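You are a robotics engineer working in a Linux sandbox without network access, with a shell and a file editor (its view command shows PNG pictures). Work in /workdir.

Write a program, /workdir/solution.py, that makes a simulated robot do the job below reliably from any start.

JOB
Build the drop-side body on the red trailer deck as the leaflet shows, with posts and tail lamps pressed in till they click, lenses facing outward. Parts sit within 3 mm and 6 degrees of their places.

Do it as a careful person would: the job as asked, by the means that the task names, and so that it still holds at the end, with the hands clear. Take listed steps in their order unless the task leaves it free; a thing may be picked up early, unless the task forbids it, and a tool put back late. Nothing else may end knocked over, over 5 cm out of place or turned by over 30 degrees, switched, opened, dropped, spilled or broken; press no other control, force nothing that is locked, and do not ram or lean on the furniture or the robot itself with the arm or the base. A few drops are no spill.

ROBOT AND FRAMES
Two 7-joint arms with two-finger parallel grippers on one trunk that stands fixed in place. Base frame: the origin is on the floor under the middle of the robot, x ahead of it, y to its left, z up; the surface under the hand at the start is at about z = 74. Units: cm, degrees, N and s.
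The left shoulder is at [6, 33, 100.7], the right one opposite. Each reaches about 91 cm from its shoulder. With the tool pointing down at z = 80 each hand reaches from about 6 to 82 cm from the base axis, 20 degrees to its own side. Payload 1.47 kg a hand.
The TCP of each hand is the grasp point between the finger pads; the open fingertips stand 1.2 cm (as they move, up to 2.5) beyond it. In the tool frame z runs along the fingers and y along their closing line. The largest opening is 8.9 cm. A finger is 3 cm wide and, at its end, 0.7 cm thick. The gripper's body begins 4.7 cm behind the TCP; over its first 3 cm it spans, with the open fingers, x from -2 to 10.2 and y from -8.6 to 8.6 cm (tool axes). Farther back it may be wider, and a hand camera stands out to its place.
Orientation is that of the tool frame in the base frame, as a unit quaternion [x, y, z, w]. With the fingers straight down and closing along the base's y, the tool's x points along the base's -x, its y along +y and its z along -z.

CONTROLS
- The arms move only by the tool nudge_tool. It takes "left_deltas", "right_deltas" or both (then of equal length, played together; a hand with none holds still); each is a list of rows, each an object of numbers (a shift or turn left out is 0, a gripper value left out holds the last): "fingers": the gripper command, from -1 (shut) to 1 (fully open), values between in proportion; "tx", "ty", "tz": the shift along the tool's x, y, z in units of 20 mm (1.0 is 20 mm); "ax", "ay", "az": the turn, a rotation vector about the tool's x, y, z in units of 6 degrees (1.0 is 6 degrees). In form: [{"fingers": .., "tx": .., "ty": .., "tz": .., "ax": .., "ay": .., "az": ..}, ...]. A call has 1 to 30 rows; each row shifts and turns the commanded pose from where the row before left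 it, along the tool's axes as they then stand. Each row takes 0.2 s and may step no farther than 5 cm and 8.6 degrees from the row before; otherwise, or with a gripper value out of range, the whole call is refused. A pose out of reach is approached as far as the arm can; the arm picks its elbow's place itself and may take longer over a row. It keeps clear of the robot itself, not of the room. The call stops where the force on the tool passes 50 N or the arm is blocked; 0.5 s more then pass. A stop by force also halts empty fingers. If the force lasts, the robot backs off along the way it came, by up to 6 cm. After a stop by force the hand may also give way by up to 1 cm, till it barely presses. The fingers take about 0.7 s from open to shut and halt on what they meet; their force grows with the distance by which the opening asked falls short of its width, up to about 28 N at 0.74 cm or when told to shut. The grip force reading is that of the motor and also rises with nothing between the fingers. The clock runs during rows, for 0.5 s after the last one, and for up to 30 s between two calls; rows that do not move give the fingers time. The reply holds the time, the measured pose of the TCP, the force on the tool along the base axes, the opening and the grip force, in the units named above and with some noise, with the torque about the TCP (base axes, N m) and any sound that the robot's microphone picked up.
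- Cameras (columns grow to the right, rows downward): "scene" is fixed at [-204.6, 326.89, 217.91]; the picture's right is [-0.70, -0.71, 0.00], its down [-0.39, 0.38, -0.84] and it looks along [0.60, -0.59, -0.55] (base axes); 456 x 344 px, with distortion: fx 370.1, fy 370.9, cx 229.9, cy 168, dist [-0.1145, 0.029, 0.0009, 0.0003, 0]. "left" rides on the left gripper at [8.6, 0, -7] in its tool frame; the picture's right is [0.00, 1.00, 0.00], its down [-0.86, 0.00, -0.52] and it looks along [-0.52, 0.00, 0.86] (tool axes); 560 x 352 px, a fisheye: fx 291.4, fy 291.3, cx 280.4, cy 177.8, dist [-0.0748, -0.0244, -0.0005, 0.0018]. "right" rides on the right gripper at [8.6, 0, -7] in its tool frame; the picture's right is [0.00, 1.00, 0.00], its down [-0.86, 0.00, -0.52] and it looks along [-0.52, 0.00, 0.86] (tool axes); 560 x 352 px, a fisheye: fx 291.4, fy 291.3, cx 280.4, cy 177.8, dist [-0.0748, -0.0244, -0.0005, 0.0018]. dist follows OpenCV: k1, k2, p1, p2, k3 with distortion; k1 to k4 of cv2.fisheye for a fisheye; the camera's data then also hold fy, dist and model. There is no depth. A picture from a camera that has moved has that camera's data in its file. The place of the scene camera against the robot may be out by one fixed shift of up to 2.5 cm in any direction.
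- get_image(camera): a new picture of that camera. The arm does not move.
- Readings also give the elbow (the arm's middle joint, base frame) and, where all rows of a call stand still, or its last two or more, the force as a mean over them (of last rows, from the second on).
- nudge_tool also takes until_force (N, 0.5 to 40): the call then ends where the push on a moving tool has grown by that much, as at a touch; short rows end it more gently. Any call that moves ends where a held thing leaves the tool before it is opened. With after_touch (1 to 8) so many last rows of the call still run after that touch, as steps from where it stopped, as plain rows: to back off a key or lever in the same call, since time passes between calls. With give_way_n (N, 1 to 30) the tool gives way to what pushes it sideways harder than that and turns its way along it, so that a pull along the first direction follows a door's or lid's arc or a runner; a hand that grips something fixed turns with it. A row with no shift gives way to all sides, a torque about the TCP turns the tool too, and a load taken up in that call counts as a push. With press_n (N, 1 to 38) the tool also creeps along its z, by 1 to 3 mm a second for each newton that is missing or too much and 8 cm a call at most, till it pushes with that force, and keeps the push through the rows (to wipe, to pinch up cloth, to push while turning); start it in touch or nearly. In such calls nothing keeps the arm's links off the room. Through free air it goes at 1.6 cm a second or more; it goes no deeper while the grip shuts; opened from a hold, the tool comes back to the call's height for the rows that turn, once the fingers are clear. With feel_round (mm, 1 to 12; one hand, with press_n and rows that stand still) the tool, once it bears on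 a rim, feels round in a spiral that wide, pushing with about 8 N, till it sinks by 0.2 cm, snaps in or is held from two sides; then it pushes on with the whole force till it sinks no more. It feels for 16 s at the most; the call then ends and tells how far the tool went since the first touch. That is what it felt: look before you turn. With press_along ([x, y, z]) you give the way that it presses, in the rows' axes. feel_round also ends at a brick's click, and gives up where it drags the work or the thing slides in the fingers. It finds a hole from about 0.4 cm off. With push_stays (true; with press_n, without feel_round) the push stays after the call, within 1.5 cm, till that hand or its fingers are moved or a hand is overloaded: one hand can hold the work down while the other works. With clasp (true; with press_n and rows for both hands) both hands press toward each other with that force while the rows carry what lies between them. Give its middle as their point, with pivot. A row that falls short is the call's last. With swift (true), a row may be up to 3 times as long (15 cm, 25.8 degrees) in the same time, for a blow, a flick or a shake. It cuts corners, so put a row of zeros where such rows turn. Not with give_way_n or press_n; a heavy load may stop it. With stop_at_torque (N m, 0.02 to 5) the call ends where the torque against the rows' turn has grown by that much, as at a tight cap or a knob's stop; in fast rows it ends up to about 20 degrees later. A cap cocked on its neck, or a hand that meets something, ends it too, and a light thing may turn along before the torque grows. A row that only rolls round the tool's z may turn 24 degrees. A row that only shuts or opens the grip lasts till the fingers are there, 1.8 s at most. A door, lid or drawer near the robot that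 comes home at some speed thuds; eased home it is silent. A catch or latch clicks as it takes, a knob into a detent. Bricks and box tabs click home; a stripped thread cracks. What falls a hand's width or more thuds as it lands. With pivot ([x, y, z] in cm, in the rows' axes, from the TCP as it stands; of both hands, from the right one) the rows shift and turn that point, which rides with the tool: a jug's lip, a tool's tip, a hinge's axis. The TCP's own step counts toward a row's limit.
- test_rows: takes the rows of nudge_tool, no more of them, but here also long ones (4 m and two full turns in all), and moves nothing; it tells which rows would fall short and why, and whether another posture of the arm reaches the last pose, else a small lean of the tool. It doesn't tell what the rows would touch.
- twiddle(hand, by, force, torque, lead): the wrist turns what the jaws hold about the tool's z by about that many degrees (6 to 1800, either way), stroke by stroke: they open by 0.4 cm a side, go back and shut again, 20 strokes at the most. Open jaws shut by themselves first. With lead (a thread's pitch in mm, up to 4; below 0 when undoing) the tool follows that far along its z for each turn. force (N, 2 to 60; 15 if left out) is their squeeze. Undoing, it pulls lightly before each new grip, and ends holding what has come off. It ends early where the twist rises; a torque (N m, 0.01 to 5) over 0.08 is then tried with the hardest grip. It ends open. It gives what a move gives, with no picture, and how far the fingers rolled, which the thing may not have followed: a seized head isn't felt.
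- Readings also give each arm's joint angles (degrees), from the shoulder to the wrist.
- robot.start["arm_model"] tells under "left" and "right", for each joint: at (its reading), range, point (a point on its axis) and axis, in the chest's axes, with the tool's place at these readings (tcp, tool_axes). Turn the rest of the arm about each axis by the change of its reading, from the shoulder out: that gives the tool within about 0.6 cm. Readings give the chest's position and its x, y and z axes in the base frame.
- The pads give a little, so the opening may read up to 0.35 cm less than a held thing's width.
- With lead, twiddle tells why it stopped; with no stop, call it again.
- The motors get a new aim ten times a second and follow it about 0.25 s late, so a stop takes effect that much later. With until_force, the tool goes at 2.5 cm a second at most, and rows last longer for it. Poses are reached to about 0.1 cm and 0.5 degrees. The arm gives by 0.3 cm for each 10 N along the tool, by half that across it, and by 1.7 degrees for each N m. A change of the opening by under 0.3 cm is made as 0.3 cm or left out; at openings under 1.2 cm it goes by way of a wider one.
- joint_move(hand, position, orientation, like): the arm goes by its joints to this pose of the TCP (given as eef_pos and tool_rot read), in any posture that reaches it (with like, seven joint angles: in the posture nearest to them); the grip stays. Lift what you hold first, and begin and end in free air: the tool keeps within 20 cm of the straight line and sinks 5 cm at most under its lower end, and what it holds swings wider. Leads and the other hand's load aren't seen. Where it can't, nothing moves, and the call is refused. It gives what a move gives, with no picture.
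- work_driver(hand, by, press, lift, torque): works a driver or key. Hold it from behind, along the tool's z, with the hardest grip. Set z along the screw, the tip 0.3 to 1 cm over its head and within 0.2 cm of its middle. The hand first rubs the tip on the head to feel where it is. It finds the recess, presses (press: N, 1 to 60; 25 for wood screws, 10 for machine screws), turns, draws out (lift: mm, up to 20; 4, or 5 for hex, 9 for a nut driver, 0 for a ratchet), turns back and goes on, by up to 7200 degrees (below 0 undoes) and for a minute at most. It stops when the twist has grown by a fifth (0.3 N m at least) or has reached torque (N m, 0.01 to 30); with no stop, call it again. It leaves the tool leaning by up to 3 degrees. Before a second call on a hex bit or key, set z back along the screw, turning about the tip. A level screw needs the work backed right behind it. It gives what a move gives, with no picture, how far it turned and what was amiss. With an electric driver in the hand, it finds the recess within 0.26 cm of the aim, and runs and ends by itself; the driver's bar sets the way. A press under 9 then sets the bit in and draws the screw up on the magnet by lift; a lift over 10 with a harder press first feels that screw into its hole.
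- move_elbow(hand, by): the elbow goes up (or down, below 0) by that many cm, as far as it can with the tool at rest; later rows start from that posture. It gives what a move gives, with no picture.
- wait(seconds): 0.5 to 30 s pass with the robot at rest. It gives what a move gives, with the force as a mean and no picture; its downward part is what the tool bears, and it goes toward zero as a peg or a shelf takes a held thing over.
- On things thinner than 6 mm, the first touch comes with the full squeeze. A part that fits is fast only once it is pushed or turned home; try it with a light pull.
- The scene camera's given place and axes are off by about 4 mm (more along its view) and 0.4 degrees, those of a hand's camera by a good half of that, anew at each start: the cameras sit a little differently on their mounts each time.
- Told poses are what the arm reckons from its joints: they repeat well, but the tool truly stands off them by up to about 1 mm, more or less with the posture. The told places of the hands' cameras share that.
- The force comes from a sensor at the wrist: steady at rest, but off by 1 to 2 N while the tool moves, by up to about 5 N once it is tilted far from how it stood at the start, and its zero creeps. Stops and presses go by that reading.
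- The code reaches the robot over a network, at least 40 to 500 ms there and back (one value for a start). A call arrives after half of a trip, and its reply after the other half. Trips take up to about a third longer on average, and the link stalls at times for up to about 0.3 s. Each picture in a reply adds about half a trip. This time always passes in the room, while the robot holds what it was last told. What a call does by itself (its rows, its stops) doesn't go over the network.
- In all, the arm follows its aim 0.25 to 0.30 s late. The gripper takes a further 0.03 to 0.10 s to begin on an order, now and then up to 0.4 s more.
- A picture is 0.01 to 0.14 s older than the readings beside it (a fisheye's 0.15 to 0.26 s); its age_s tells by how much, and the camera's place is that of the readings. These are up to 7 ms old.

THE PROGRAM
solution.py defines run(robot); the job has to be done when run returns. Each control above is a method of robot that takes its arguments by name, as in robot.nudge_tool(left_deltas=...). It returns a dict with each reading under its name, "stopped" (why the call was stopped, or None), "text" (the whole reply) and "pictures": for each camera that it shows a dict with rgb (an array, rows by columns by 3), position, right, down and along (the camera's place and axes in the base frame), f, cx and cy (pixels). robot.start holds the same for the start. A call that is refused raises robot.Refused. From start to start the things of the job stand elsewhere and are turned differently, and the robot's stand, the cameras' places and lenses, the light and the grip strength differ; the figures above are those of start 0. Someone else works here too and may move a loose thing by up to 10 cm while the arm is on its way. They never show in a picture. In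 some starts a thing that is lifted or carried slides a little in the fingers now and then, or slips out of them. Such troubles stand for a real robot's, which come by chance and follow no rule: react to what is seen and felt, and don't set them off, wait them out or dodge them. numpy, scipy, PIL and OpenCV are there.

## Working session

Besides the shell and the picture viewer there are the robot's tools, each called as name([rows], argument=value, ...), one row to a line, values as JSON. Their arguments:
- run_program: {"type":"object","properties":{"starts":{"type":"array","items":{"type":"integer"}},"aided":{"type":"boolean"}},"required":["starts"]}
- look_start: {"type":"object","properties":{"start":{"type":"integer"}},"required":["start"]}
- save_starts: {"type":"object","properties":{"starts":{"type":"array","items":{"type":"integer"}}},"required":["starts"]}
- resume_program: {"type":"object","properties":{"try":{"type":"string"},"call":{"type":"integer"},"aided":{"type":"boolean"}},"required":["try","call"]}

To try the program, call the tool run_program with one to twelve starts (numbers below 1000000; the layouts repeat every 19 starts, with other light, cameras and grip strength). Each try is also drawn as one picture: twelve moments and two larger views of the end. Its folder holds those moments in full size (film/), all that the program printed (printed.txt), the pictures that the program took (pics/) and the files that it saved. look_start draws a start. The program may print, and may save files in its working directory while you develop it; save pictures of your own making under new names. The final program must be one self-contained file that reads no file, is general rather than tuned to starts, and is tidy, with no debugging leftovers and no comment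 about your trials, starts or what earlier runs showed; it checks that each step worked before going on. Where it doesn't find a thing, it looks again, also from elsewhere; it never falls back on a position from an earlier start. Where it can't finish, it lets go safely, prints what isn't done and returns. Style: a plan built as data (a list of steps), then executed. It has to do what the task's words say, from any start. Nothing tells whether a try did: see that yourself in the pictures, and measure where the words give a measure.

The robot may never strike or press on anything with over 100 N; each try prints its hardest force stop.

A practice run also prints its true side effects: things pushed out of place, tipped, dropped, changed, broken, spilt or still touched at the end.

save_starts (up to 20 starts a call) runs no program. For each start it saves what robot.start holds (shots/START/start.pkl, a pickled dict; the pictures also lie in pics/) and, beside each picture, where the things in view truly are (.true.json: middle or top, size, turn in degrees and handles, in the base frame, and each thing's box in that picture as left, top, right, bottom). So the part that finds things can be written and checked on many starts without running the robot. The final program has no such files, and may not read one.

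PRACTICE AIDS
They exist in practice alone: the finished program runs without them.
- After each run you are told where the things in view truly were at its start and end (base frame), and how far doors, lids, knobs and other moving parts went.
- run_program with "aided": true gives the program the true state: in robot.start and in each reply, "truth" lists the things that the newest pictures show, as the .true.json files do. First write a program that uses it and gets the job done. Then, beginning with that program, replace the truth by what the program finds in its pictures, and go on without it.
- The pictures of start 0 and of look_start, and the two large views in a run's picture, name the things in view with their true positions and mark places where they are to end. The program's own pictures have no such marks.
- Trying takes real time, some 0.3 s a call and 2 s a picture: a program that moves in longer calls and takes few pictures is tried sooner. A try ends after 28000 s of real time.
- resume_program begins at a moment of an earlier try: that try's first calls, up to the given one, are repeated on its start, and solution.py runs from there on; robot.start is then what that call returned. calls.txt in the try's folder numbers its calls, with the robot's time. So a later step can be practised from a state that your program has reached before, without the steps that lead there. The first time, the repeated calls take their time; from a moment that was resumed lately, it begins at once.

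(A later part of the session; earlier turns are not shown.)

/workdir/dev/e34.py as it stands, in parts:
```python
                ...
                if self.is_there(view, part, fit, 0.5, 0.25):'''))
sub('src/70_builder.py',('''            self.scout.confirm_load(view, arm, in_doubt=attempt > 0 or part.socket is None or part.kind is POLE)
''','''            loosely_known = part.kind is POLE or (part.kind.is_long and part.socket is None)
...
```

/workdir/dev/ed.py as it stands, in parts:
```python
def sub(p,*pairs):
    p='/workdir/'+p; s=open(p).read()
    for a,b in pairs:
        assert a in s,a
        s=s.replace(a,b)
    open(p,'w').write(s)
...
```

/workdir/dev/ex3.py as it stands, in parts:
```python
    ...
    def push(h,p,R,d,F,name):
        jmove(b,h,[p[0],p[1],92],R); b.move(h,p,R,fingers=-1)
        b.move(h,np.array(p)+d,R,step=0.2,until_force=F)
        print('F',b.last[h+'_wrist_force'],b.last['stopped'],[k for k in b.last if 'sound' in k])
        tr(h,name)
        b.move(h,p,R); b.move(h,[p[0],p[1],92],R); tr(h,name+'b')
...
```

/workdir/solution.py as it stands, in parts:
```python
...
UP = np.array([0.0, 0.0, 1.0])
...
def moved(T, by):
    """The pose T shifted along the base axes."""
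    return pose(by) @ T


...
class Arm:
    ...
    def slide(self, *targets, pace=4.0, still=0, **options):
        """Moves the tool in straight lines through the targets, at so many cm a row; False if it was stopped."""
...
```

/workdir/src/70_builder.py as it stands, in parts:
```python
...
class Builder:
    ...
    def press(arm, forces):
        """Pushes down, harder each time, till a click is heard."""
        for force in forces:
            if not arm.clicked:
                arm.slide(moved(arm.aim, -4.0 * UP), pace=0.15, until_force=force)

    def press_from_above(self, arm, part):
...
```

```bash
cd /workdir; ls runs/037_start74 | head -20; cat runs/037_start74/printed.txt; grep -n "18[234]" runs/037_start74/calls.txt | cut -c1-300 | head; cat src/60_routes.py
```

```text
calls.txt
film
film.png
log.txt
pics
printed.txt
s_0038.pkl
s_0068.pkl
s_0077.pkl
s_0078.pkl
s_0093.pkl
s_0135.pkl
s_0152.pkl
s_0168.pkl
s_0185.pkl
s_0201.pkl
s_0217.pkl
s_0233.pkl
s_0249.pkl
s_0265.pkl
Trying again: the fingers missed the tail lamp
Trying again: the tail lamp was not where it had been
74:74 183.6 s nudge_tool
75:75 184.9 s nudge_tool
182:182 414.4 s nudge_tool
183:183 419.6 s nudge_tool
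184:184 420.8 s nudge_tool


# ---------------------------------------------------------------- the way of a part to its seat

PASS_COST, REST_COST, DRAG_COST, FAILURE_COST = 20.0, 25.0, 5.0, 15.0
HARD, DEAREST = 25.0, 200.0  # the costs of a hard route and of one that is not tried
MIDDLE = np.array([46.0, 0.0])  # of the area that both hands reach well
EASY_REACH = 66.0  # from a shoulder, for a hand that points down
COMB_SHIFTS = sorted((np.array([x, y, 0.0]) for x in range(0, -13, -2) for y in range(-12, 13, 2) if x or y),
                     key=np.linalg.norm)


@dataclass(eq=False)
class Move:
    """One act of one arm: "take", "offer", "rest", "drag", "sweep" or "seat", with the part at the given pose."""
    act: str
    arm: Arm
    grip: Grip
    place: np.ndarray
    seat: np.ndarray = None


def hover(tool):
    """The pose from which a hand looks before it goes in."""
    return shift(-2, 0, 3) @ tool @ shift(z=-5)


def threshold(tool):
    """The pose from which a hand goes straight in."""
    return tool @ shift(z=-3)


def strains(arm, tools, lift=3.0):
    """How hard it is for the arm to come to each of these poses and to rise from it."""
    tools = np.array(tools).reshape(-1, 4, 4)
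    from_berth = [np.linalg.norm((tools @ shift(z=z) - arm.partner.berth)[:, :2, 3], axis=1) for z in (0, -WRIST)]
    costs, usable = np.full(len(tools), np.inf), (tools[:, 2, 2] < 0.1) & (np.minimum(*from_berth) > 18)
    tools = tools[usable]
    stages = np.stack([tools, hover(tools), shift(z=lift) @ tools])
    camera_low = np.maximum(0, -tools[:, 2, 0])
    costs[usable] = arm.kinematics.solve(stages)[1].reshape(3, -1).max(axis=0) + 6 * camera_low
    return costs


def has_room(grip, place, room):
    """Whether a hand can come to this grip on a part at this place."""
    tool = place @ grip.tool
    hand = hand_body(grip.opening)
    return not any(body.touches(room) for body in (grip.body.at(place), hand.at(threshold(tool)), hand.at(hover(tool))))


class Router:
    """Searches for the cheapest moves that bring a part to one of the seats.

    A part goes there in one hand if it can; else it is passed to the other hand or laid down and taken anew.
    """

    def __init__(self, bench, part, seats, shunned=()):
        self.bench, self.part, self.seats, self.shunned = bench, part, seats, shunned
        self.grips, self.room = part.kind.grips, bench.room(without=[part])
        self.verdicts = {}

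    def route(self):
        """The cost and the moves; no moves if there is no way."""
        queue, order, reached = [], itertools.count(), set()

        def extend(route, cost, options):
            for extra, moves in options:
                if cost + extra < DEAREST:
                    heapq.heappush(queue, (cost + extra, next(order), route, moves))

        arm = self.part.parent
        if isinstance(arm, Arm):
            extend([], 0.0, self.onward(arm, arm.grip, FAILURE_COST * len(self.shunned)))
        else:
            extend([], 0.0, self.takes(self.part.T))
        while queue:
            cost, _, route, moves = heapq.heappop(queue)
            first, last = moves[0], moves[-1]
            state = (last.arm, last.grip.hold) if last.act == "take" else id(last.place)
            if state in reached or not self.is_free(last):
                continue
            if first.place is None:
                extend(route, cost, self.meetings(*moves))
            elif last.act == "seat":
                return cost, route + moves
            else:
                reached.add(state)
                options = self.onward(last.arm, last.grip) if last.act == "take" else self.takes(last.place)
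                extend(route + moves, cost, options)
        return np.inf, []

    def is_free(self, move):
        if move not in self.verdicts:
            self.verdicts[move] = has_room(move.grip, move.place, self.room)
        return self.verdicts[move]

    def toll(self, grip):
        """What a grip costs for having failed before."""
        return FAILURE_COST * self.shunned.count(grip)

    def takes(self, place):
        """The ways to take the part from this place, with their costs."""
        return [(strain + grip.cost + self.toll(grip), [Move("take", arm, grip, place)]) for arm in self.bench.arms
                for grip, strain in zip(self.grips, strains(arm, [place @ grip.tool for grip in self.grips]))]

    @cached_property
    def seatings(self):
        """For each arm and hold: the ways to seat the part, with their costs."""
        seatings = defaultdict(list)
        for arm, seat in itertools.product(self.bench.arms, self.seats):
            place = self.bench.deck.T @ seat
            tools = place @ np.array([grip.tool for grip in self.grips])
            lean = np.degrees(np.arccos(np.clip(-tools[:, 2, 2], -1, 1)))
            for grip, cost in zip(self.grips, strains(arm, tools, self.part.kind.entry + 2) + (lean / 12) ** 2):
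                if cost < DEAREST:
                    seatings[arm, grip.hold].append((cost + self.toll(grip), Move("seat", arm, grip, place, seat)))
        return seatings

    def best_seating(self, arm, grip):
        """The cheapest way to seat the part from this grip: a list of one or none."""
        options = sorted(self.seatings[arm, grip.hold], key=lambda option: option[0])
        return list(itertools.islice((option for option in options if self.is_free(option[1])), 1))

    def onward(self, arm, grip, doubt=0.0):
        """What can follow once this arm holds the part by this grip.  Doubt makes passing it on dearer."""
        options = [(cost, [move]) for cost, move in self.best_seating(arm, grip)]
        for other in self.grips:
            if np.linalg.norm(carry(grip.tool - other.tool, (0, 0, -WRIST))) > 22:  # the wrists keep apart
                passing = [Move("offer", arm, grip, None), Move("take", arm.partner, other, None)]
                options += [(PASS_COST + doubt + cost + other.cost, passing + [move])
                            for cost, move in self.best_seating(arm.partner, other)]
        return options + self.rests(arm, grip, self.rest_places)

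    def rests(self, arm, grip, places):
        """The ways to lay the part down at these places, with their costs."""
        moves = [Move("rest", arm, twin, place) for twin in self.grips if twin.hold == grip.hold for place in places]
        costs = REST_COST + strains(arm, [move.place @ move.grip.tool for move in moves])
        return [(cost, [move]) for move, cost in zip(moves, costs) if cost < DEAREST]

    def meetings(self, offer, take, seating):
        """These moves at the best place where both hands can hold the part, with the cost: a list of one or none."""
        if not (has_room_beside(offer.grip, take.grip) and has_room_beside(take.grip, offer.grip)):
            return []
        wrists = {move.arm.hand: carry(move.grip.tool, (0, 0, -WRIST)) for move in (offer, take)}
        left, right = wrists["left"], wrists["right"]
        middle, across = (offer.grip.tool[:3, 3] + take.grip.tool[:3, 3]) / 2, unit(left - right)
        ahead = unit(np.cross(across, (left + right) / 2 - middle + offer.grip.tool[:3, 0]))
        upright = inverse(pose(middle, np.c_[ahead, across, np.cross(ahead, across)]))
        places = np.array([shift(x, 0, z) @ turn(y=-roll) @ upright
                           for x in (42, 50, 58) for z in (86, 92, 98, 104) for roll in (0, 25, 50)])
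        costs = sum(strains(move.arm, places @ move.grip.tool) for move in (offer, take)) / 2
        costs += 0.2 * (places[:, 2, 3] - 86)
        both = Body.join([self.part.kind.shape.body] + [offer.grip.body, take.grip.body])
        for i in np.argsort(costs):
            if costs[i] < DEAREST and not both.at(places[i]).touches(self.room, 3.0):
                return [(costs[i], [replace(offer, place=places[i]), replace(take, place=places[i]), seating])]
        return []

    @cached_property
    def free_spots(self):
        """Spots of the table or of the deck's planks that have room for the part."""
        spots = [np.array([x, y, TABLE_Z]) for x in range(36, 67, 5) for y in range(-30, 31, 5)]
        spots += [carry(self.bench.deck.T, (x, 0, 0)) for x in (-8, 0, 8)]
        ring = np.array([(r * np.cos(a), r * np.sin(a), z) for r in np.arange(0, self.part.kind.shape.radius + 3.5)
                         for a in spaced(np.pi, 0.25) for z in (0.5, 3.0)])
        spots.sort(key=lambda spot: np.linalg.norm(spot[:2] - MIDDLE))
        return list(itertools.islice((spot for spot in spots if not self.room.solids.meet(spot + ring, 0.3)), 2))

    @cached_property
    def rest_places(self):
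        """Poses in which the part could be laid down."""
        return [shift(*spot[:2]) @ turn(z=yaw) @ rest for spot in self.free_spots
                for rest, period in self.part.kind.lying(spot[2] + 0.04) for yaw in range(0, period, 30)]


def has_room_beside(grip, other):
    """Whether a hand can come to one grip of a part while the other hand has the other grip."""
    hand = hand_body(grip.opening)
    stages = (grip.body, hand.at(threshold(grip.tool)), hand.at(grip.tool @ shift(z=-7)))
    return not any(body.touches(other.body) for body in stages)


def drag_corner(by):
    """A holder is pulled aside first and then nearer, and pushed back the other way round."""
    return by * ((1, 0, 0) if by[0] > 0 else (0, 1, 0))


def drags(bench, holder, shifts, leaning=()):
    """For each of these shifts by which a hand can drag the holder, from under the leaning parts: the move."""
    around, nearby = bench.room(without=[*bench.family(holder), *leaning]), bench.room(without=[holder])
    body, grips = bench.shape_of(holder).body, holder.kind.grips
    takes = [(strain + grip.cost, Move("drag", arm, grip, holder.T)) for arm in bench.arms
             for grip, strain in zip(grips, strains(arm, [holder.T @ grip.tool for grip in grips])) if strain < DEAREST]
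    takes = [move for _, move in sorted(takes, key=lambda option: option[0]) if has_room(move.grip, move.place, nearby)]
    for by in shifts:
        corner = drag_corner(by)
        way = (by, (by + corner) / 2, corner, corner / 2)
        if not any(body.at(moved(holder.T, stage + 0.7 * UP)).touches(around, 0.4) for stage in way):
            ends = (replace(take, place=moved(take.place, by)) for take in takes)
            yield from itertools.islice((move for move in ends if has_room(move.grip, move.place, around)
                                         and strains(move.arm, move.place @ move.grip.tool)[0] < DEAREST), 1)


def plan_clearing(bench, part):
    """A drag of the comb away from a loose part that it hems in."""
    comb, points = bench.comb, carry(part.T, part.kind.shape.body.points)
    solids = bench.shape_of(comb).solids.at(comb.T)

    def gap(by):
        return min(solids.gaps(points - by).min(), 9.0)

    now = gap(0)
    shifts = [by for by in COMB_SHIFTS if now < 3 and gap(by) > now + 3 and gap(drag_corner(by) / 2) > now - 0.1]
    shifts.sort(key=lambda by: 0.2 * np.linalg.norm(by) - gap(by))
    return list(itertools.islice(drags(bench, comb, shifts, [part]), 1))


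def open_ground(bench, part, room):
    """The shifts that take a loose part away from what hems it in and into easy reach, best first."""
    points = carry(part.T, part.kind.shape.body.points) + 0.4 * UP
    solids = room.solids.subset(room.solids.gaps(part.centre[None])[:, 0] < part.kind.shape.radius + 16)
    tightest, worths = min(0.0, solids.gaps(points).min()) - 0.1, []
    for length, bearing in itertools.product((3, 5, 8), range(0, 360, 15)):
        by = carry(turn(z=bearing), (length, 0, 0))
        if not any(solids.meet(points + share * by, tightest) for share in (0.15, 0.3, 0.5, 0.75, 1)):
            centre = part.centre + by + 0.4 * UP
            floor = centre[2] - solids.cast(centre, -UP[None])[0][0]
            higher = solids.subset(solids.bounds()[1][:, 2] > floor + 0.5)
            landed = points + by + (floor - points[:, 2].min()) * UP
            clearance = min(higher.gaps(landed + rise * UP).min(initial=6.0) for rise in (0, 2, 4))
            remote = max(0.0, np.linalg.norm(centre[:2] - MIDDLE) - 15)
            reach = min(np.linalg.norm((centre - arm.kinematics.shoulder)[:2]) for arm in bench.arms)
            stretch = max(0.0, reach - EASY_REACH)
            worths.append((clearance - 0.2 * length - 0.2 * remote - 0.7 * stretch, by))
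    return [by for _, by in sorted(worths, key=lambda option: -option[0])]


def pokes(part):
    """Ways to set the shut fingers on top of a part: pairs of the point touched and the grip."""
    shape, tips = part.kind.shape, [(x, y, fingertip(0)) for x in (-HALF_FINGER, HALF_FINGER) for y in (-0.7, 0.7)]
    tops = carry(part.T, shape.face_points)[shape.face_normals @ part.T[2, :3] > 0.4]
    tops = tops[np.argsort(-tops[:, 2])]
    cells = np.rint((tops - part.centre)[:, :2] / (0.3 + shape.radius / 5))
    tops = tops[np.unique(cells, axis=0, return_index=True)[1]]
    heart = carry(part.T, np.average(shape.face_points, axis=0, weights=shape.face_areas))
    leans = [(0, 0), (0, -25), (0, 25), (0, -45), (0, 45), (-22, 0), (22, 0)]
    for yaw, lean in itertools.product(range(0, 360, 30), leans):
        tool = turn(z=yaw) @ turn(*lean) @ DOWN
        corners = carry(tool, tips)
        lowest = corners[corners[:, 2] < corners[:, 2].min() + 0.05].mean(axis=0)
        for top in tops:
            cost = (np.hypot(*lean) / 18) ** 2 + 5 * np.linalg.norm((top - heart)[:2])
            yield top, Grip(inverse(part.T) @ moved(tool, top + 0.2 * UP - lowest), 0.0, cost, play=0.0)


def plan_sweep(bench, part):
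    """A move that pulls a part for which there is no grip into the open, with the shut fingers pressed on it."""
    solids, room = part.kind.shape.solids.at(part.T), bench.room(without=[part])
    tops, grips = zip(*pokes(part))
    options = [(strain + grip.cost, top, Move("sweep", arm, grip, part.T)) for arm in bench.arms
               for top, grip, strain in zip(tops, grips, strains(arm, [part.T @ grip.tool for grip in grips]))]
    options = sorted((option for option in options if option[0] < DEAREST), key=lambda option: option[0])
    options = list(itertools.islice((option for option in options if has_room(option[2].grip, part.T, room)), 80))
    for by in open_ground(bench, part, room)[:12]:
        def risk(option):
            """Its cost, raised if the fingers would leave the part by sliding a little."""
            return option[0] + 40 * max(0.0, solids.gaps((option[1] + unit(by) - 0.2 * UP)[None]).min())

        end = moved(part.T, by)
        for _, _, move in sorted(options, key=risk)[:12]:
            if (all(has_room(move.grip, between(part.T, end, share), room) for share in (0.5, 1))
                    and strains(move.arm, end @ move.grip.tool)[0] < DEAREST):
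                return [replace(move, place=end)]
    return []


def plan_set_down(bench, arm):
    """A move that rids the hand of its load on a free spot: in one of the part's rests, or else just as it hangs."""
    part, router = arm.load, Router(bench, arm.load, [])
    foot = np.r_[part.centre[:2], carry(part.T, part.kind.shape.face_points)[:, 2].min()]
    hanging = [pose(spot) @ turn(z=yaw) @ pose(-foot) @ part.T
               for spot in router.free_spots for yaw in range(0, 360, 30)]
    for places in (router.rest_places, hanging):
        for _, moves in sorted(router.rests(arm, arm.grip, places), key=lambda option: option[0]):
            if router.is_free(moves[0]):
                return moves
    return []


def plan_moves(bench, part, seats, shunned=()):
    """The next moves for a part: its route to a seat or, where that is hard, a drag of the comb that eases it."""
    cost, moves = Router(bench, part, seats, shunned).route()
    comb = bench.comb
    hard_in_comb = part.parent is comb and cost > HARD
    if hard_in_comb or not (moves or isinstance(part.parent, Arm)):
        home = comb.T
        for drag in drags(bench, comb, COMB_SHIFTS):
            toll = DRAG_COST + 4 * distance(home, drag.place)
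            if cost - toll < (HARD / 3 if hard_in_comb else DEAREST):
                break
            comb.put(drag.place, None)
            eased = Router(bench, part, seats, shunned).route()[0] + toll
            comb.put(home, None)
            cost, moves = min((cost, moves), (eased, [drag]), key=lambda option: option[0])
    return moves
```

```bash
cd /workdir; cat dev/ed.py; cat build.sh; cat > dev/e35.py <<'EOF'
from ed import *
sub('src/70_builder.py', ('''        """Pushes down, harder each time, till a click is heard."""
        for force in forces:
            if not arm.clicked:
                arm.slide(moved(arm.aim, -4.0 * UP), pace=0.15, until_force=force)
''', '''        """Pushes down, harder each time, till a click is heard, and eases off after each push."""
        for force in forces:
            bottom = moved(arm.aim, -4.0 * UP)
            if not arm.clicked and arm.slide(bottom, pace=0.15, until_force=force):
                arm.aim = bottom
                arm.slide(moved(bottom, (arm.T - bottom)[2, 3] * UP), pace=0.5)
'''))
EOF
cd dev && python e35.py; cd ..; ./build.sh dev/trace.py; grep -n -A8 "def press(arm" solution.py
```

```text
def sub(p,*pairs):
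    p='/workdir/'+p; s=open(p).read()
    for a,b in pairs:
        assert a in s,a
        s=s.replace(a,b)
    open(p,'w').write(s)
def between_marks(p,a,b,new):
    p='/workdir/'+p; s=open(p).read(); i=s.index(a); j=s.index(b,i) if b else len(s)
    open(p,'w').write(s[:i]+new+s[j:])
#!/bin/bash
# build.sh [extra dev files...]
cd /workdir; cat src/*.py "$@" > solution.py; python -m py_compile solution.py && wc -l solution.py
2778 solution.py
2489:    def press(arm, forces):
2490-        """Pushes down, harder each time, till a click is heard, and eases off after each push."""
2491-        for force in forces:
2492-            bottom = moved(arm.aim, -4.0 * UP)
2493-            if not arm.clicked and arm.slide(bottom, pace=0.15, until_force=force):
2494-                arm.aim = bottom
2495-                arm.slide(moved(bottom, (arm.T - bottom)[2, 3] * UP), pace=0.5)
2496-
2497-    def press_from_above(self, arm, part):
```

run_program(starts=[79,80,81,82,83,84,85,86])

```text
start 79: the program ran to its end; ended at 961 s after 412 calls; force stops 0; side effects: none; picture: runs/038_start79/film.png
truly, at the start (base frame, cm): trailer deck middle [44.8, -4.8, 76.3], turned 88.0 degrees; side panel middle [59.8, 20.6, 77.1], turned -91.0 degrees; side panel middle [63.1, 20.5, 77.1], turned -91.0 degrees; side panel middle [66.4, 20.4, 77.1], turned -91.0 degrees; side panel middle [69.7, 20.4, 77.1], turned -91.0 degrees; striped tailgate middle [73.0, 20.3, 77.1], turned -91.0 degrees; headboard middle [76.3, 20.2, 78.2], turned -91.0 degrees; roof bow middle [48.6, -45.3, 79.0], turned -69.0 degrees; roof bow middle [52.3, -43.8, 79.0], turned -69.0 degrees; roof bow middle [56.0, -42.3, 79.0], turned -69.0 degrees; ridge pole middle [74.5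, -10.6, 77.4], turned -94.0 degrees; model toolbox middle [53.8, 32.2, 75.5], turned -103.0 degrees; model fire extinguisher middle [67.1, 37.3, 76.1], turned -157.0 degrees; body post middle [74.6, -34.6, 78.5], turned -119.0 degrees; body post middle [78.8, -37.0, 78.5], turned -119.0 degrees; body post middle [72.2, -38.9, 78.5], turned -119.0 degrees
truly, at the end (base frame, cm): trailer deck middle [44.8, -4.8, 76.3], turned 88.0 degrees; side panel middle [52.6, -12.7, 80.9], turned 88.0 degrees; side panel middle [36.6, -12.0, 80.9], turned 88.0 degrees; side panel middle [53.1, 3.4, 80.9], turned 88.0 degrees; side panel middle [37.2, 4.0, 80.9], turned 88.0 degrees; striped tailgate middle [45.4, 11.7, 80.9], turned 178.0 degrees; headboard middle [44.3, -20.3, 82.0], turned -2.0 degrees; roof bow middle [44.9, -4.4, 87.8], turned 178.0 degrees; roof bow middle [45.4, 11.7, 87.8], turned -2.0 degrees; roof bow middle [44.3, -20.4, 87.8], turned -2.0 degrees; ridge pole middle [44.8, -4.3, 91.2], turned 88.0 degrees; model toolbox middle [46.6, -24.4, 79.3], turned -92.0 degrees; model fire extinguisher middle [39.6, -24.2, 79.9], turned -128.0 degrees; body post middle [53.4, 11.3, 81.1], turned 178.0 degrees; body post middle [36.2, -20.0, 81.1], turned 178.0 degrees; body post middle [52.8, -4.6, 81.1], turned 179.0 degrees

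start 80: the program ran to its end; ended at 1021 s after 429 calls; force stops 0; side effects: none; picture: runs/038_start80/film.png
truly, at the start (base frame, cm): trailer deck middle [62.8, -0.1, 76.3], turned -91.0 degrees; side panel middle [69.2, 38.6, 77.1], turned -117.0 degrees; side panel middle [72.1, 37.0, 77.1], turned -117.0 degrees; side panel middle [75.0, 35.5, 77.1], turned -117.0 degrees; side panel middle [78.0, 34.0, 77.1], turned -117.0 degrees; striped tailgate middle [80.9, 32.5, 77.1], turned -117.0 degrees; headboard middle [83.8, 31.0, 78.2], turned -117.0 degrees; roof bow middle [46.4, -34.2, 79.0], turned -96.0 degrees; roof bow middle [50.4, -34.6, 79.0], turned -96.0 degrees; roof bow middle [54.3, -35.0, 79.0], turned -96.0 degrees; ridge pole middle [77.7, -6.9, 77.4], turned -91.0 degrees; model toolbox middle [47.9, 22.5, 75.5], turned 21.0 degrees; model fire extinguisher middle [67.2, 48.1, 76.1], turned 35.0 degrees; body post middle [70.6, -33.8, 78.5], turned -84.0 degrees; body post middle [75.3, -33.3, 78.5], turned -84.0 degrees; body post middle [71.1, -38.6, 78.5], turned -84.0 degrees
truly, at the end (base frame, cm): trailer deck middle [62.7, -0.1, 76.3], turned -91.0 degrees; side panel middle [54.9, 7.5, 80.9], turned 89.0 degrees; side panel middle [54.5, -8.5, 80.9], turned -91.0 degrees; side panel middle [70.9, 7.4, 80.9], turned 89.0 degrees; side panel middle [70.6, -8.7, 80.9], turned 89.0 degrees; striped tailgate middle [62.5, -16.5, 80.9], turned 179.0 degrees; headboard middle [62.9, 15.4, 82.0], turned 179.0 degrees; roof bow middle [62.6, -0.6, 87.8], turned -1.0 degrees; roof bow middle [62.4, -16.6, 87.8], turned 179.0 degrees; roof bow middle [62.9, 15.4, 87.8], turned -1.0 degrees; ridge pole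 middle [62.7, -0.5, 91.2], turned -91.0 degrees; model toolbox middle [60.5, 19.4, 79.3], turned 89.0 degrees; model fire extinguisher middle [67.5, 19.3, 79.9], turned 5.0 degrees; body post middle [54.7, -0.5, 81.1], turned -91.0 degrees; body post middle [54.9, 15.5, 81.1], turned 89.0 degrees; body post middle [54.5, -16.4, 81.1], turned -91.0 degrees
Trying again: the fingers missed the ridge pole

start 81: the program ran to its end; ended at 1132 s after 465 calls; force stops 0; side effects: none; picture: runs/038_start81/film.png
truly, at the start (base frame, cm): trailer deck middle [44.6, -22.2, 76.3], turned -2.0 degrees; side panel middle [67.0, 20.8, 77.1], turned -107.0 degrees; side panel middle [70.2, 19.9, 77.1], turned -107.0 degrees; side panel middle [73.4, 18.9, 77.1], turned -107.0 degrees; side panel middle [76.5, 18.0, 77.1], turned -107.0 degrees; striped tailgate middle [79.7, 17.1, 77.1], turned -107.0 degrees; headboard middle [82.9, 16.1, 78.2], turned -107.0 degrees; roof bow middle [42.9, -46.9, 79.0], turned -91.0 degrees; roof bow middle [46.9, -47.0, 79.0], turned -91.0 degrees; roof bow middle [50.9, -47.1, 79.0], turned -91.0 degrees; ridge pole middle [75.4, -18.0, 77.4], turned -90.0 degrees; model toolbox middle [67.4, -6.1, 75.5], turned -162.0 degrees; model fire extinguisher middle [57.3, 23.7, 76.1], turned -2.0 degrees; body post middle [68.4, -41.1, 78.5], turned -99.0 degrees; body post middle [73.1, -41.8, 78.5], turned -99.0 degrees; body post middle [67.6, -45.8, 78.5], turned -99.0 degrees
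truly, at the end (base frame, cm): trailer deck middle [44.6, -22.1, 76.3], turned -2.0 degrees; side panel middle [37.4, -14.0, 80.9], turned -2.0 degrees; side panel middle [53.4, -14.4, 80.9], turned -2.0 degrees; side panel middle [37.0, -29.9, 80.9], turned -2.0 degrees; side panel middle [53.0, -30.4, 80.9], turned -2.0 degrees; striped tailgate middle [61.1, -22.6, 80.9], turned -92.0 degrees; headboard middle [29.2, -21.7, 82.0], turned -92.0 degrees; roof bow middle [45.1, -22.2, 87.8], turned -92.0 degrees; roof bow middle [61.2, -22.6, 87.8], turned -92.0 degrees; roof bow middle [29.1, -21.8, 87.8], turned 88.0 degrees; ridge pole middle [45.1, -22.2, 91.2], turned -2.0 degrees; model toolbox middle [25.1, -24.1, 79.3], turned -2.0 degrees; model fire extinguisher middle [25.3, -17.1, 79.9], turned -34.0 degrees; body post middle [60.9, -30.6, 81.1], turned -2.0 degrees; body post middle [28.9, -29.7, 81.1], turned 178.0 degrees; body post middle [45.4, -14.2, 81.1], turned -1.0 degrees

start 82: the program ran to its end; ended at 1027 s after 464 calls; force stops 0; side effects: none; picture: runs/038_start82/film.png
truly, at the start (base frame, cm): trailer deck middle [64.7, -1.1, 76.3], turned -96.0 degrees; side panel middle [66.2, 33.0, 77.1], turned -95.0 degrees; side panel middle [69.5, 32.7, 77.1], turned -95.0 degrees; side panel middle [72.8, 32.4, 77.1], turned -95.0 degrees; side panel middle [76.1, 32.1, 77.1], turned -95.0 degrees; striped tailgate middle [79.3, 31.8, 77.1], turned -95.0 degrees; headboard middle [82.6, 31.5, 78.2], turned -95.0 degrees; roof bow middle [51.6, -37.8, 79.0], turned -89.0 degrees; roof bow middle [55.6, -37.7, 79.0], turned -89.0 degrees; roof bow middle [59.6, -37.6, 79.0], turned -89.0 degrees; ridge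 pole middle [79.1, 2.5, 77.4], turned -90.0 degrees; model toolbox middle [48.5, 30.0, 75.5], turned -148.0 degrees; model fire extinguisher middle [59.0, 41.5, 76.1], turned 138.0 degrees; body post middle [72.5, -35.8, 78.5], turned -80.0 degrees; body post middle [77.3, -35.0, 78.5], turned -80.0 degrees; body post middle [73.4, -40.5, 78.5], turned -80.0 degrees
truly, at the end (base frame, cm): trailer deck middle [64.7, -1.1, 76.3], turned -95.0 degrees; side panel middle [57.4, 7.1, 80.9], turned -95.0 degrees; side panel middle [55.9, -8.7, 80.9], turned -95.0 degrees; side panel middle [73.4, 5.6, 80.9], turned 85.0 degrees; side panel middle [71.9, -10.3, 80.9], turned 85.0 degrees; striped tailgate middle [63.1, -17.5, 80.9], turned 175.0 degrees; headboard middle [66.1, 14.4, 82.0], turned 174.0 degrees; roof bow middle [63.2, -17.5, 87.8], turned -5.0 degrees; roof bow middle [64.6, -1.5, 87.8], turned 174.0 degrees; roof bow middle [66.2, 14.4, 87.8], turned -5.0 degrees; ridge pole middle [64.7, -1.6, 91.2], turned 85.0 degrees; model toolbox middle [64.0, 18.5, 79.3], turned 85.0 degrees; model fire extinguisher middle [71.0, 17.9, 79.9], turned 163.0 degrees; body post middle [56.6, -0.8, 81.1], turned 85.0 degrees; body post middle [71.1, -18.2, 81.1], turned -5.0 degrees; body post middle [55.1, -16.7, 81.1], turned 85.0 degrees

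start 83: the program ran to its end; ended at 972 s after 439 calls; force stops 0; side effects: none; picture: runs/038_start83/film.png
truly, at the start (base frame, cm): trailer deck middle [46.0, -5.8, 76.3], turned -176.0 degrees; side panel middle [60.6, 28.2, 77.1], turned -92.0 degrees; side panel middle [63.9, 28.1, 77.1], turned -92.0 degrees; side panel middle [67.2, 28.0, 77.1], turned -92.0 degrees; side panel middle [70.5, 27.9, 77.1], turned -92.0 degrees; striped tailgate middle [73.8, 27.8, 77.1], turned -92.0 degrees; headboard middle [77.1, 27.7, 78.2], turned -92.0 degrees; roof bow middle [42.1, -40.4, 79.0], turned -91.0 degrees; roof bow middle [46.1, -40.5, 79.0], turned -91.0 degrees; roof bow middle [50.1, -40.6, 79.0], turned -91.0 degrees; ridge pole middle [73.2, -10.2, 77.4], turned -95.0 degrees; model toolbox middle [55.2, 44.5, 75.5], turned -143.0 degrees; model fire extinguisher middle [78.6, 15.2, 76.1], turned -33.0 degrees; body post middle [73.3, -38.3, 78.5], turned -68.0 degrees; body post middle [70.6, -44.6, 78.5], turned -68.0 degrees; body post middle [72.5, -49.0, 78.5], turned -68.0 degrees
truly, at the end (base frame, cm): trailer deck middle [46.0, -5.8, 76.3], turned -177.0 degrees; side panel middle [53.0, 2.6, 80.9], turned 3.0 degrees; side panel middle [54.0, -13.3, 80.9], turned 3.0 degrees; side panel middle [37.0, 1.7, 80.9], turned 3.0 degrees; side panel middle [38.0, -14.3, 80.9], turned 3.0 degrees; striped tailgate middle [29.6, -6.8, 80.9], turned 93.0 degrees; headboard middle [61.5, -4.9, 82.0], turned -87.0 degrees; roof bow middle [61.5, -4.9, 87.8], turned 93.0 degrees; roof bow middle [45.5, -5.9, 87.8], turned 93.0 degrees; roof bow middle [29.5, -6.8, 87.8], turned 93.0 degrees; ridge pole middle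 [45.6, -5.8, 91.2], turned -177.0 degrees; model toolbox middle [65.4, -2.1, 79.3], turned 4.0 degrees; model fire extinguisher middle [65.8, -9.1, 79.9], turned -78.0 degrees; body post middle [61.0, 3.1, 81.1], turned 94.0 degrees; body post middle [46.0, -13.8, 81.1], turned 94.0 degrees; body post middle [62.0, -12.8, 81.1], turned 93.0 degrees

start 84: the program ran to its end; ended at 851 s after 416 calls; force stops 1, the hardest at 50 N; side effects: none; picture: runs/038_start84/film.png
truly, at the start (base frame, cm): trailer deck middle [47.0, -7.8, 76.3], turned 7.0 degrees; side panel middle [60.7, 28.8, 77.1], turned -85.0 degrees; side panel middle [64.0, 29.1, 77.1], turned -85.0 degrees; side panel middle [67.2, 29.4, 77.1], turned -85.0 degrees; side panel middle [70.5, 29.7, 77.1], turned -85.0 degrees; striped tailgate middle [73.8, 30.0, 77.1], turned -85.0 degrees; headboard middle [77.1, 30.3, 78.2], turned -85.0 degrees; roof bow middle [41.4, -36.9, 79.0], turned -114.0 degrees; roof bow middle [45.1, -38.5, 79.0], turned -114.0 degrees; roof bow middle [48.8, -40.1, 79.0], turned -114.0 degrees; ridge pole middle [73.7, -9.2, 77.4], turned -94.0 degrees; model toolbox middle [35.0, 30.2, 75.5], turned -95.0 degrees; model fire extinguisher middle [73.6, 12.0, 76.1], turned 119.0 degrees; body post middle [66.7, -32.9, 78.5], turned -80.0 degrees; body post middle [71.4, -32.1, 78.5], turned -80.0 degrees; body post middle [67.5, -37.7, 78.5], turned -80.0 degrees
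truly, at the end (base frame, cm): trailer deck middle [47.0, -7.8, 76.3], turned 7.0 degrees; side panel middle [40.5, -16.5, 80.9], turned -173.0 degrees; side panel middle [38.6, -0.7, 80.9], turned -173.0 degrees; side panel middle [54.5, 1.2, 80.9], turned -173.0 degrees; side panel middle [56.3, -14.7, 80.9], turned -173.0 degrees; striped tailgate middle [63.3, -5.9, 80.9], turned -83.0 degrees; headboard middle [31.6, -9.6, 82.0], turned 97.0 degrees; roof bow middle [31.6, -9.5, 87.8], turned -83.0 degrees; roof bow middle [47.5, -7.7, 87.8], turned 97.0 degrees; roof bow middle [63.4, -5.9, 87.8], turned 97.0 degrees; ridge pole middle [47.5, -7.7, 91.2], turned 6.0 degrees; model toolbox middle [27.9, -12.5, 79.3], turned -173.0 degrees; model fire extinguisher middle [27.1, -5.5, 79.9], turned -24.0 degrees; body post middle [30.6, -1.6, 81.1], turned -173.0 degrees; body post middle [64.3, -13.8, 81.1], turned 7.0 degrees; body post middle [48.4, -15.6, 81.1], turned -84.0 degrees

start 85: the program ran to its end; ended at 984 s after 438 calls; force stops 0; side effects: none; picture: runs/038_start85/film.png
truly, at the start (base frame, cm): trailer deck middle [42.4, -16.0, 76.3], turned -132.0 degrees; side panel middle [63.6, 19.1, 77.1], turned -92.0 degrees; side panel middle [66.9, 19.0, 77.1], turned -92.0 degrees; side panel middle [70.2, 18.9, 77.1], turned -92.0 degrees; side panel middle [73.5, 18.8, 77.1], turned -92.0 degrees; striped tailgate middle [76.8, 18.7, 77.1], turned -92.0 degrees; headboard middle [80.1, 18.6, 78.2], turned -92.0 degrees; roof bow middle [48.1, -50.0, 79.0], turned -121.0 degrees; roof bow middle [51.6, -52.1, 79.0], turned -121.0 degrees; roof bow middle [55.0, -54.2, 79.0], turned -121.0 degrees; ridge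 pole middle [73.8, -24.4, 77.4], turned -99.0 degrees; model toolbox middle [78.2, 0.7, 75.5], turned -59.0 degrees; model fire extinguisher middle [60.7, 32.8, 76.1], turned -48.0 degrees; body post middle [72.1, -48.8, 78.5], turned -122.0 degrees; body post middle [76.1, -51.3, 78.5], turned -122.0 degrees; body post middle [69.5, -52.9, 78.5], turned -122.0 degrees
truly, at the end (base frame, cm): trailer deck middle [42.3, -15.9, 76.3], turned -132.0 degrees; side panel middle [41.3, -5.0, 80.9], turned 48.0 degrees; side panel middle [30.7, -16.9, 80.9], turned 48.0 degrees; side panel middle [53.2, -15.7, 80.9], turned 48.0 degrees; side panel middle [42.5, -27.6, 80.9], turned -132.0 degrees; striped tailgate middle [31.3, -28.2, 80.9], turned -42.0 degrees; headboard middle [52.6, -4.4, 82.0], turned 138.0 degrees; roof bow middle [52.7, -4.5, 87.8], turned -42.0 degrees; roof bow middle [42.0, -16.3, 87.8], turned 138.0 degrees; roof bow middle [31.3, -28.3, 87.8], turned -42.0 degrees; ridge pole middle [42.0, -16.4, 91.2], turned 48.0 degrees; model toolbox middle [53.5, 0.2, 79.3], turned 48.0 degrees; body post middle [47.9, -21.7, 81.1], turned 138.0 degrees; body post middle [25.3, -22.9, 81.1], turned 48.0 degrees; body post middle [58.6, -9.8, 81.1], turned 48.0 degrees; body post middle [37.2, -33.6, 81.1], turned 138.0 degrees

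start 86: the program ran to its end; ended at 918 s after 423 calls; force stops 0; side effects: none; picture: runs/038_start86/film.png
truly, at the start (base frame, cm): trailer deck middle [59.9, -14.8, 76.3], turned -88.0 degrees; side panel middle [62.4, 18.8, 77.1], turned -65.0 degrees; side panel middle [65.4, 20.2, 77.1], turned -65.0 degrees; side panel middle [68.4, 21.6, 77.1], turned -65.0 degrees; side panel middle [71.4, 23.0, 77.1], turned -65.0 degrees; striped tailgate middle [74.4, 24.4, 77.1], turned -65.0 degrees; headboard middle [77.4, 25.8, 78.2], turned -65.0 degrees; roof bow middle [48.7, -48.7, 79.0], turned -120.0 degrees; roof bow middle [52.2, -50.8, 79.0], turned -120.0 degrees; roof bow middle [55.6, -52.8, 79.0], turned -120.0 degrees; ridge pole middle [75.8, -19.5, 77.4], turned -87.0 degrees; model toolbox middle [44.7, 12.9, 75.5], turned 58.0 degrees; model fire extinguisher middle [74.4, 2.0, 76.1], turned -42.0 degrees; body post middle [69.2, -46.6, 78.5], turned -85.0 degrees; body post middle [74.0, -46.2, 78.5], turned -85.0 degrees; body post middle [69.6, -51.4, 78.5], turned -85.0 degrees
truly, at the end (base frame, cm): trailer deck middle [59.9, -14.8, 76.3], turned -88.0 degrees; side panel middle [51.7, -7.6, 80.9], turned 91.0 degrees; side panel middle [52.1, -23.5, 80.9], turned -89.0 degrees; side panel middle [67.7, -7.0, 80.9], turned -89.0 degrees; side panel middle [68.1, -23.1, 80.9], turned -88.0 degrees; striped tailgate middle [60.4, -31.2, 80.9], turned 2.0 degrees; headboard middle [59.5, 0.6, 82.0], turned 1.0 degrees; roof bow middle [59.5, 0.7, 87.8], turned 2.0 degrees; roof bow middle [59.9, -15.3, 87.8], turned -178.0 degrees; roof bow middle [60.3, -31.3, 87.8], turned 1.0 degrees; ridge pole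 middle [60.0, -15.2, 91.2], turned 91.0 degrees; model toolbox middle [56.8, 4.6, 79.3], turned 92.0 degrees; model fire extinguisher middle [63.9, 4.8, 79.9], turned 70.0 degrees; body post middle [51.5, 0.5, 81.1], turned -89.0 degrees; body post middle [52.3, -31.5, 81.1], turned -179.0 degrees; body post middle [51.9, -15.5, 81.1], turned -89.0 degrees
```

```bash
cd /workdir; grep -B8 -A5 "passed its limit" runs/038_start84/log.txt | cut -c1-240; echo; grep -B14 -A3 "TROUBLE" runs/038_start80/log.txt | cut -c1-200; for r in runs/038_*; do echo $r $(grep -c "snap" $r/log.txt) $(grep "inspect tail lamp" $r/log.txt | tail -2 | tr -s ' ' | cut -c19-); done
```

```text
   #210 t456 r slide u7 [62.50 1.98 87.00] e [0.00 -0.02 0.01] 0.2 F [-0. -0. -0.] w1.60  
   #211 look r 040
  fit deck [-0.02 0.03 -0.05 0.03 0.00 -0.03] 0.80 607
  fit load [-0.00 -0.00 0.01 0.00 -0.06 -0.00] 0.00 0
   #212 t457 r slide [62.50 1.99 86.50] e [0.02 -0.03 0.05] 0.2 F [-0.  0.  0.] w1.60  
   #213 t459 r slide u5 [62.57 2.10 85.05] e [0.09 0.08 1.80] 0.2 F [ 0. -0.  0.] w1.60 stopped in row 7 (right): UF 
   #214 t477 r slide p8 [62.64 1.99 84.01] e [0.16 -0.03 -1.04] 0.9 F [-4.  2. 10.] w1.60  
  inserted True [0.16 -0.03 0.16]
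   #215 t480 r slide u26 [62.70 2.11 83.52] e [0.06 0.12 3.51] 0.6 F [ 0.  1. -2.] w1.60 stopped in row 12 (right): the force on the tool passed its limit at 50 N (the readings are from after the stop); cp is now the measured one snap
   #216 t481 r fing3.2 [62.75 2.03 83.67] e [0.05 -0.08 0.15] 0.6 F [-0. -0. -0.] w3.25  
   #217 t483 r slide [60.66 1.99 91.63] e [0.02 -0.09 0.11] 0.5 F [-0. -0. -0.] w3.20  
== resume at 217
TAKE post right lean 15 at [72.81 -41.70 76.10] real 672
   #218 t485 r swing [70.65 -40.55 90.71] e [0.04 -0.05 0.08] 0.3 F [ 0. -1. -0.] w3.25  

   #382 look r 070
  fit pole rest [0.21 0.13 -0.00 -0.00 0.00 -0.15] 0.72 222
  fit ridge pole [-0.01 0.01 -0.02 0.00 0.13 0.09] 0.88 129
  misfit 0.01 0.2
   #383 t916 r fing2.4 [73.94 -6.81 96.51] e [0.06 0.01 -0.00] 0.2 F [ 0.  1. -0.] w2.36  
   #384 t917 r slide [73.87 -6.84 97.73] e [-0.01 -0.02 -0.08] 0.2 F [ 0.  1. -1.] w2.36  
   #385 t921 r swing [75.44 -16.63 97.78] e [-0.04 -0.00 -0.00] 0.1 F [ 1.  1. -0.] w2.36  
   #386 t926 r slide u7 [75.44 -16.57 86.19] e [-0.04 0.06 -0.02] 0.1 F [ 1.  1. -0.] w2.36  
   #387 look r 071
  fit pole rest [-0.00 -0.05 -0.00 -0.00 -0.00 -0.02] 0.70 249
  fit ridge pole [0.00 0.05 -0.00 0.00 -0.01 0.14] 1.13 88
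   #388 t931 r slide u7 [77.59 -14.42 80.58] e [0.08 -0.95 1.21] 0.1 F [ 3.  1. -2.] w2.33 stopped in row 10 (right): UF 
   #389 t932 r fing2.4 [77.56 -14.54 80.75] e [0.07 -0.08 0.20] 0.2 F [4. 0. 0.] w2.33  
   #390 t934 r slide [75.43 -17.73 87.46] e [0.00 -0.07 0.07] 0.4 F [ 1.  1. -0.] w2.36  
  TROUBLE the fingers missed the ridge pole
== resume at 390
TAKE ridge pole right lean 40 at [77.64 -7.02 77.38] real 1302
   #391 t941 r slide [75.37 -17.78 97.79] e [-0.06 -0.12 0.01] 0.3 F [ 1.  1. -1.] w2.36  
runs/038_start79 8
runs/038_start80 8
runs/038_start81 8
runs/038_start82 8
runs/038_start83 8
runs/038_start84 8
runs/038_start85 8
runs/038_start86 8
```

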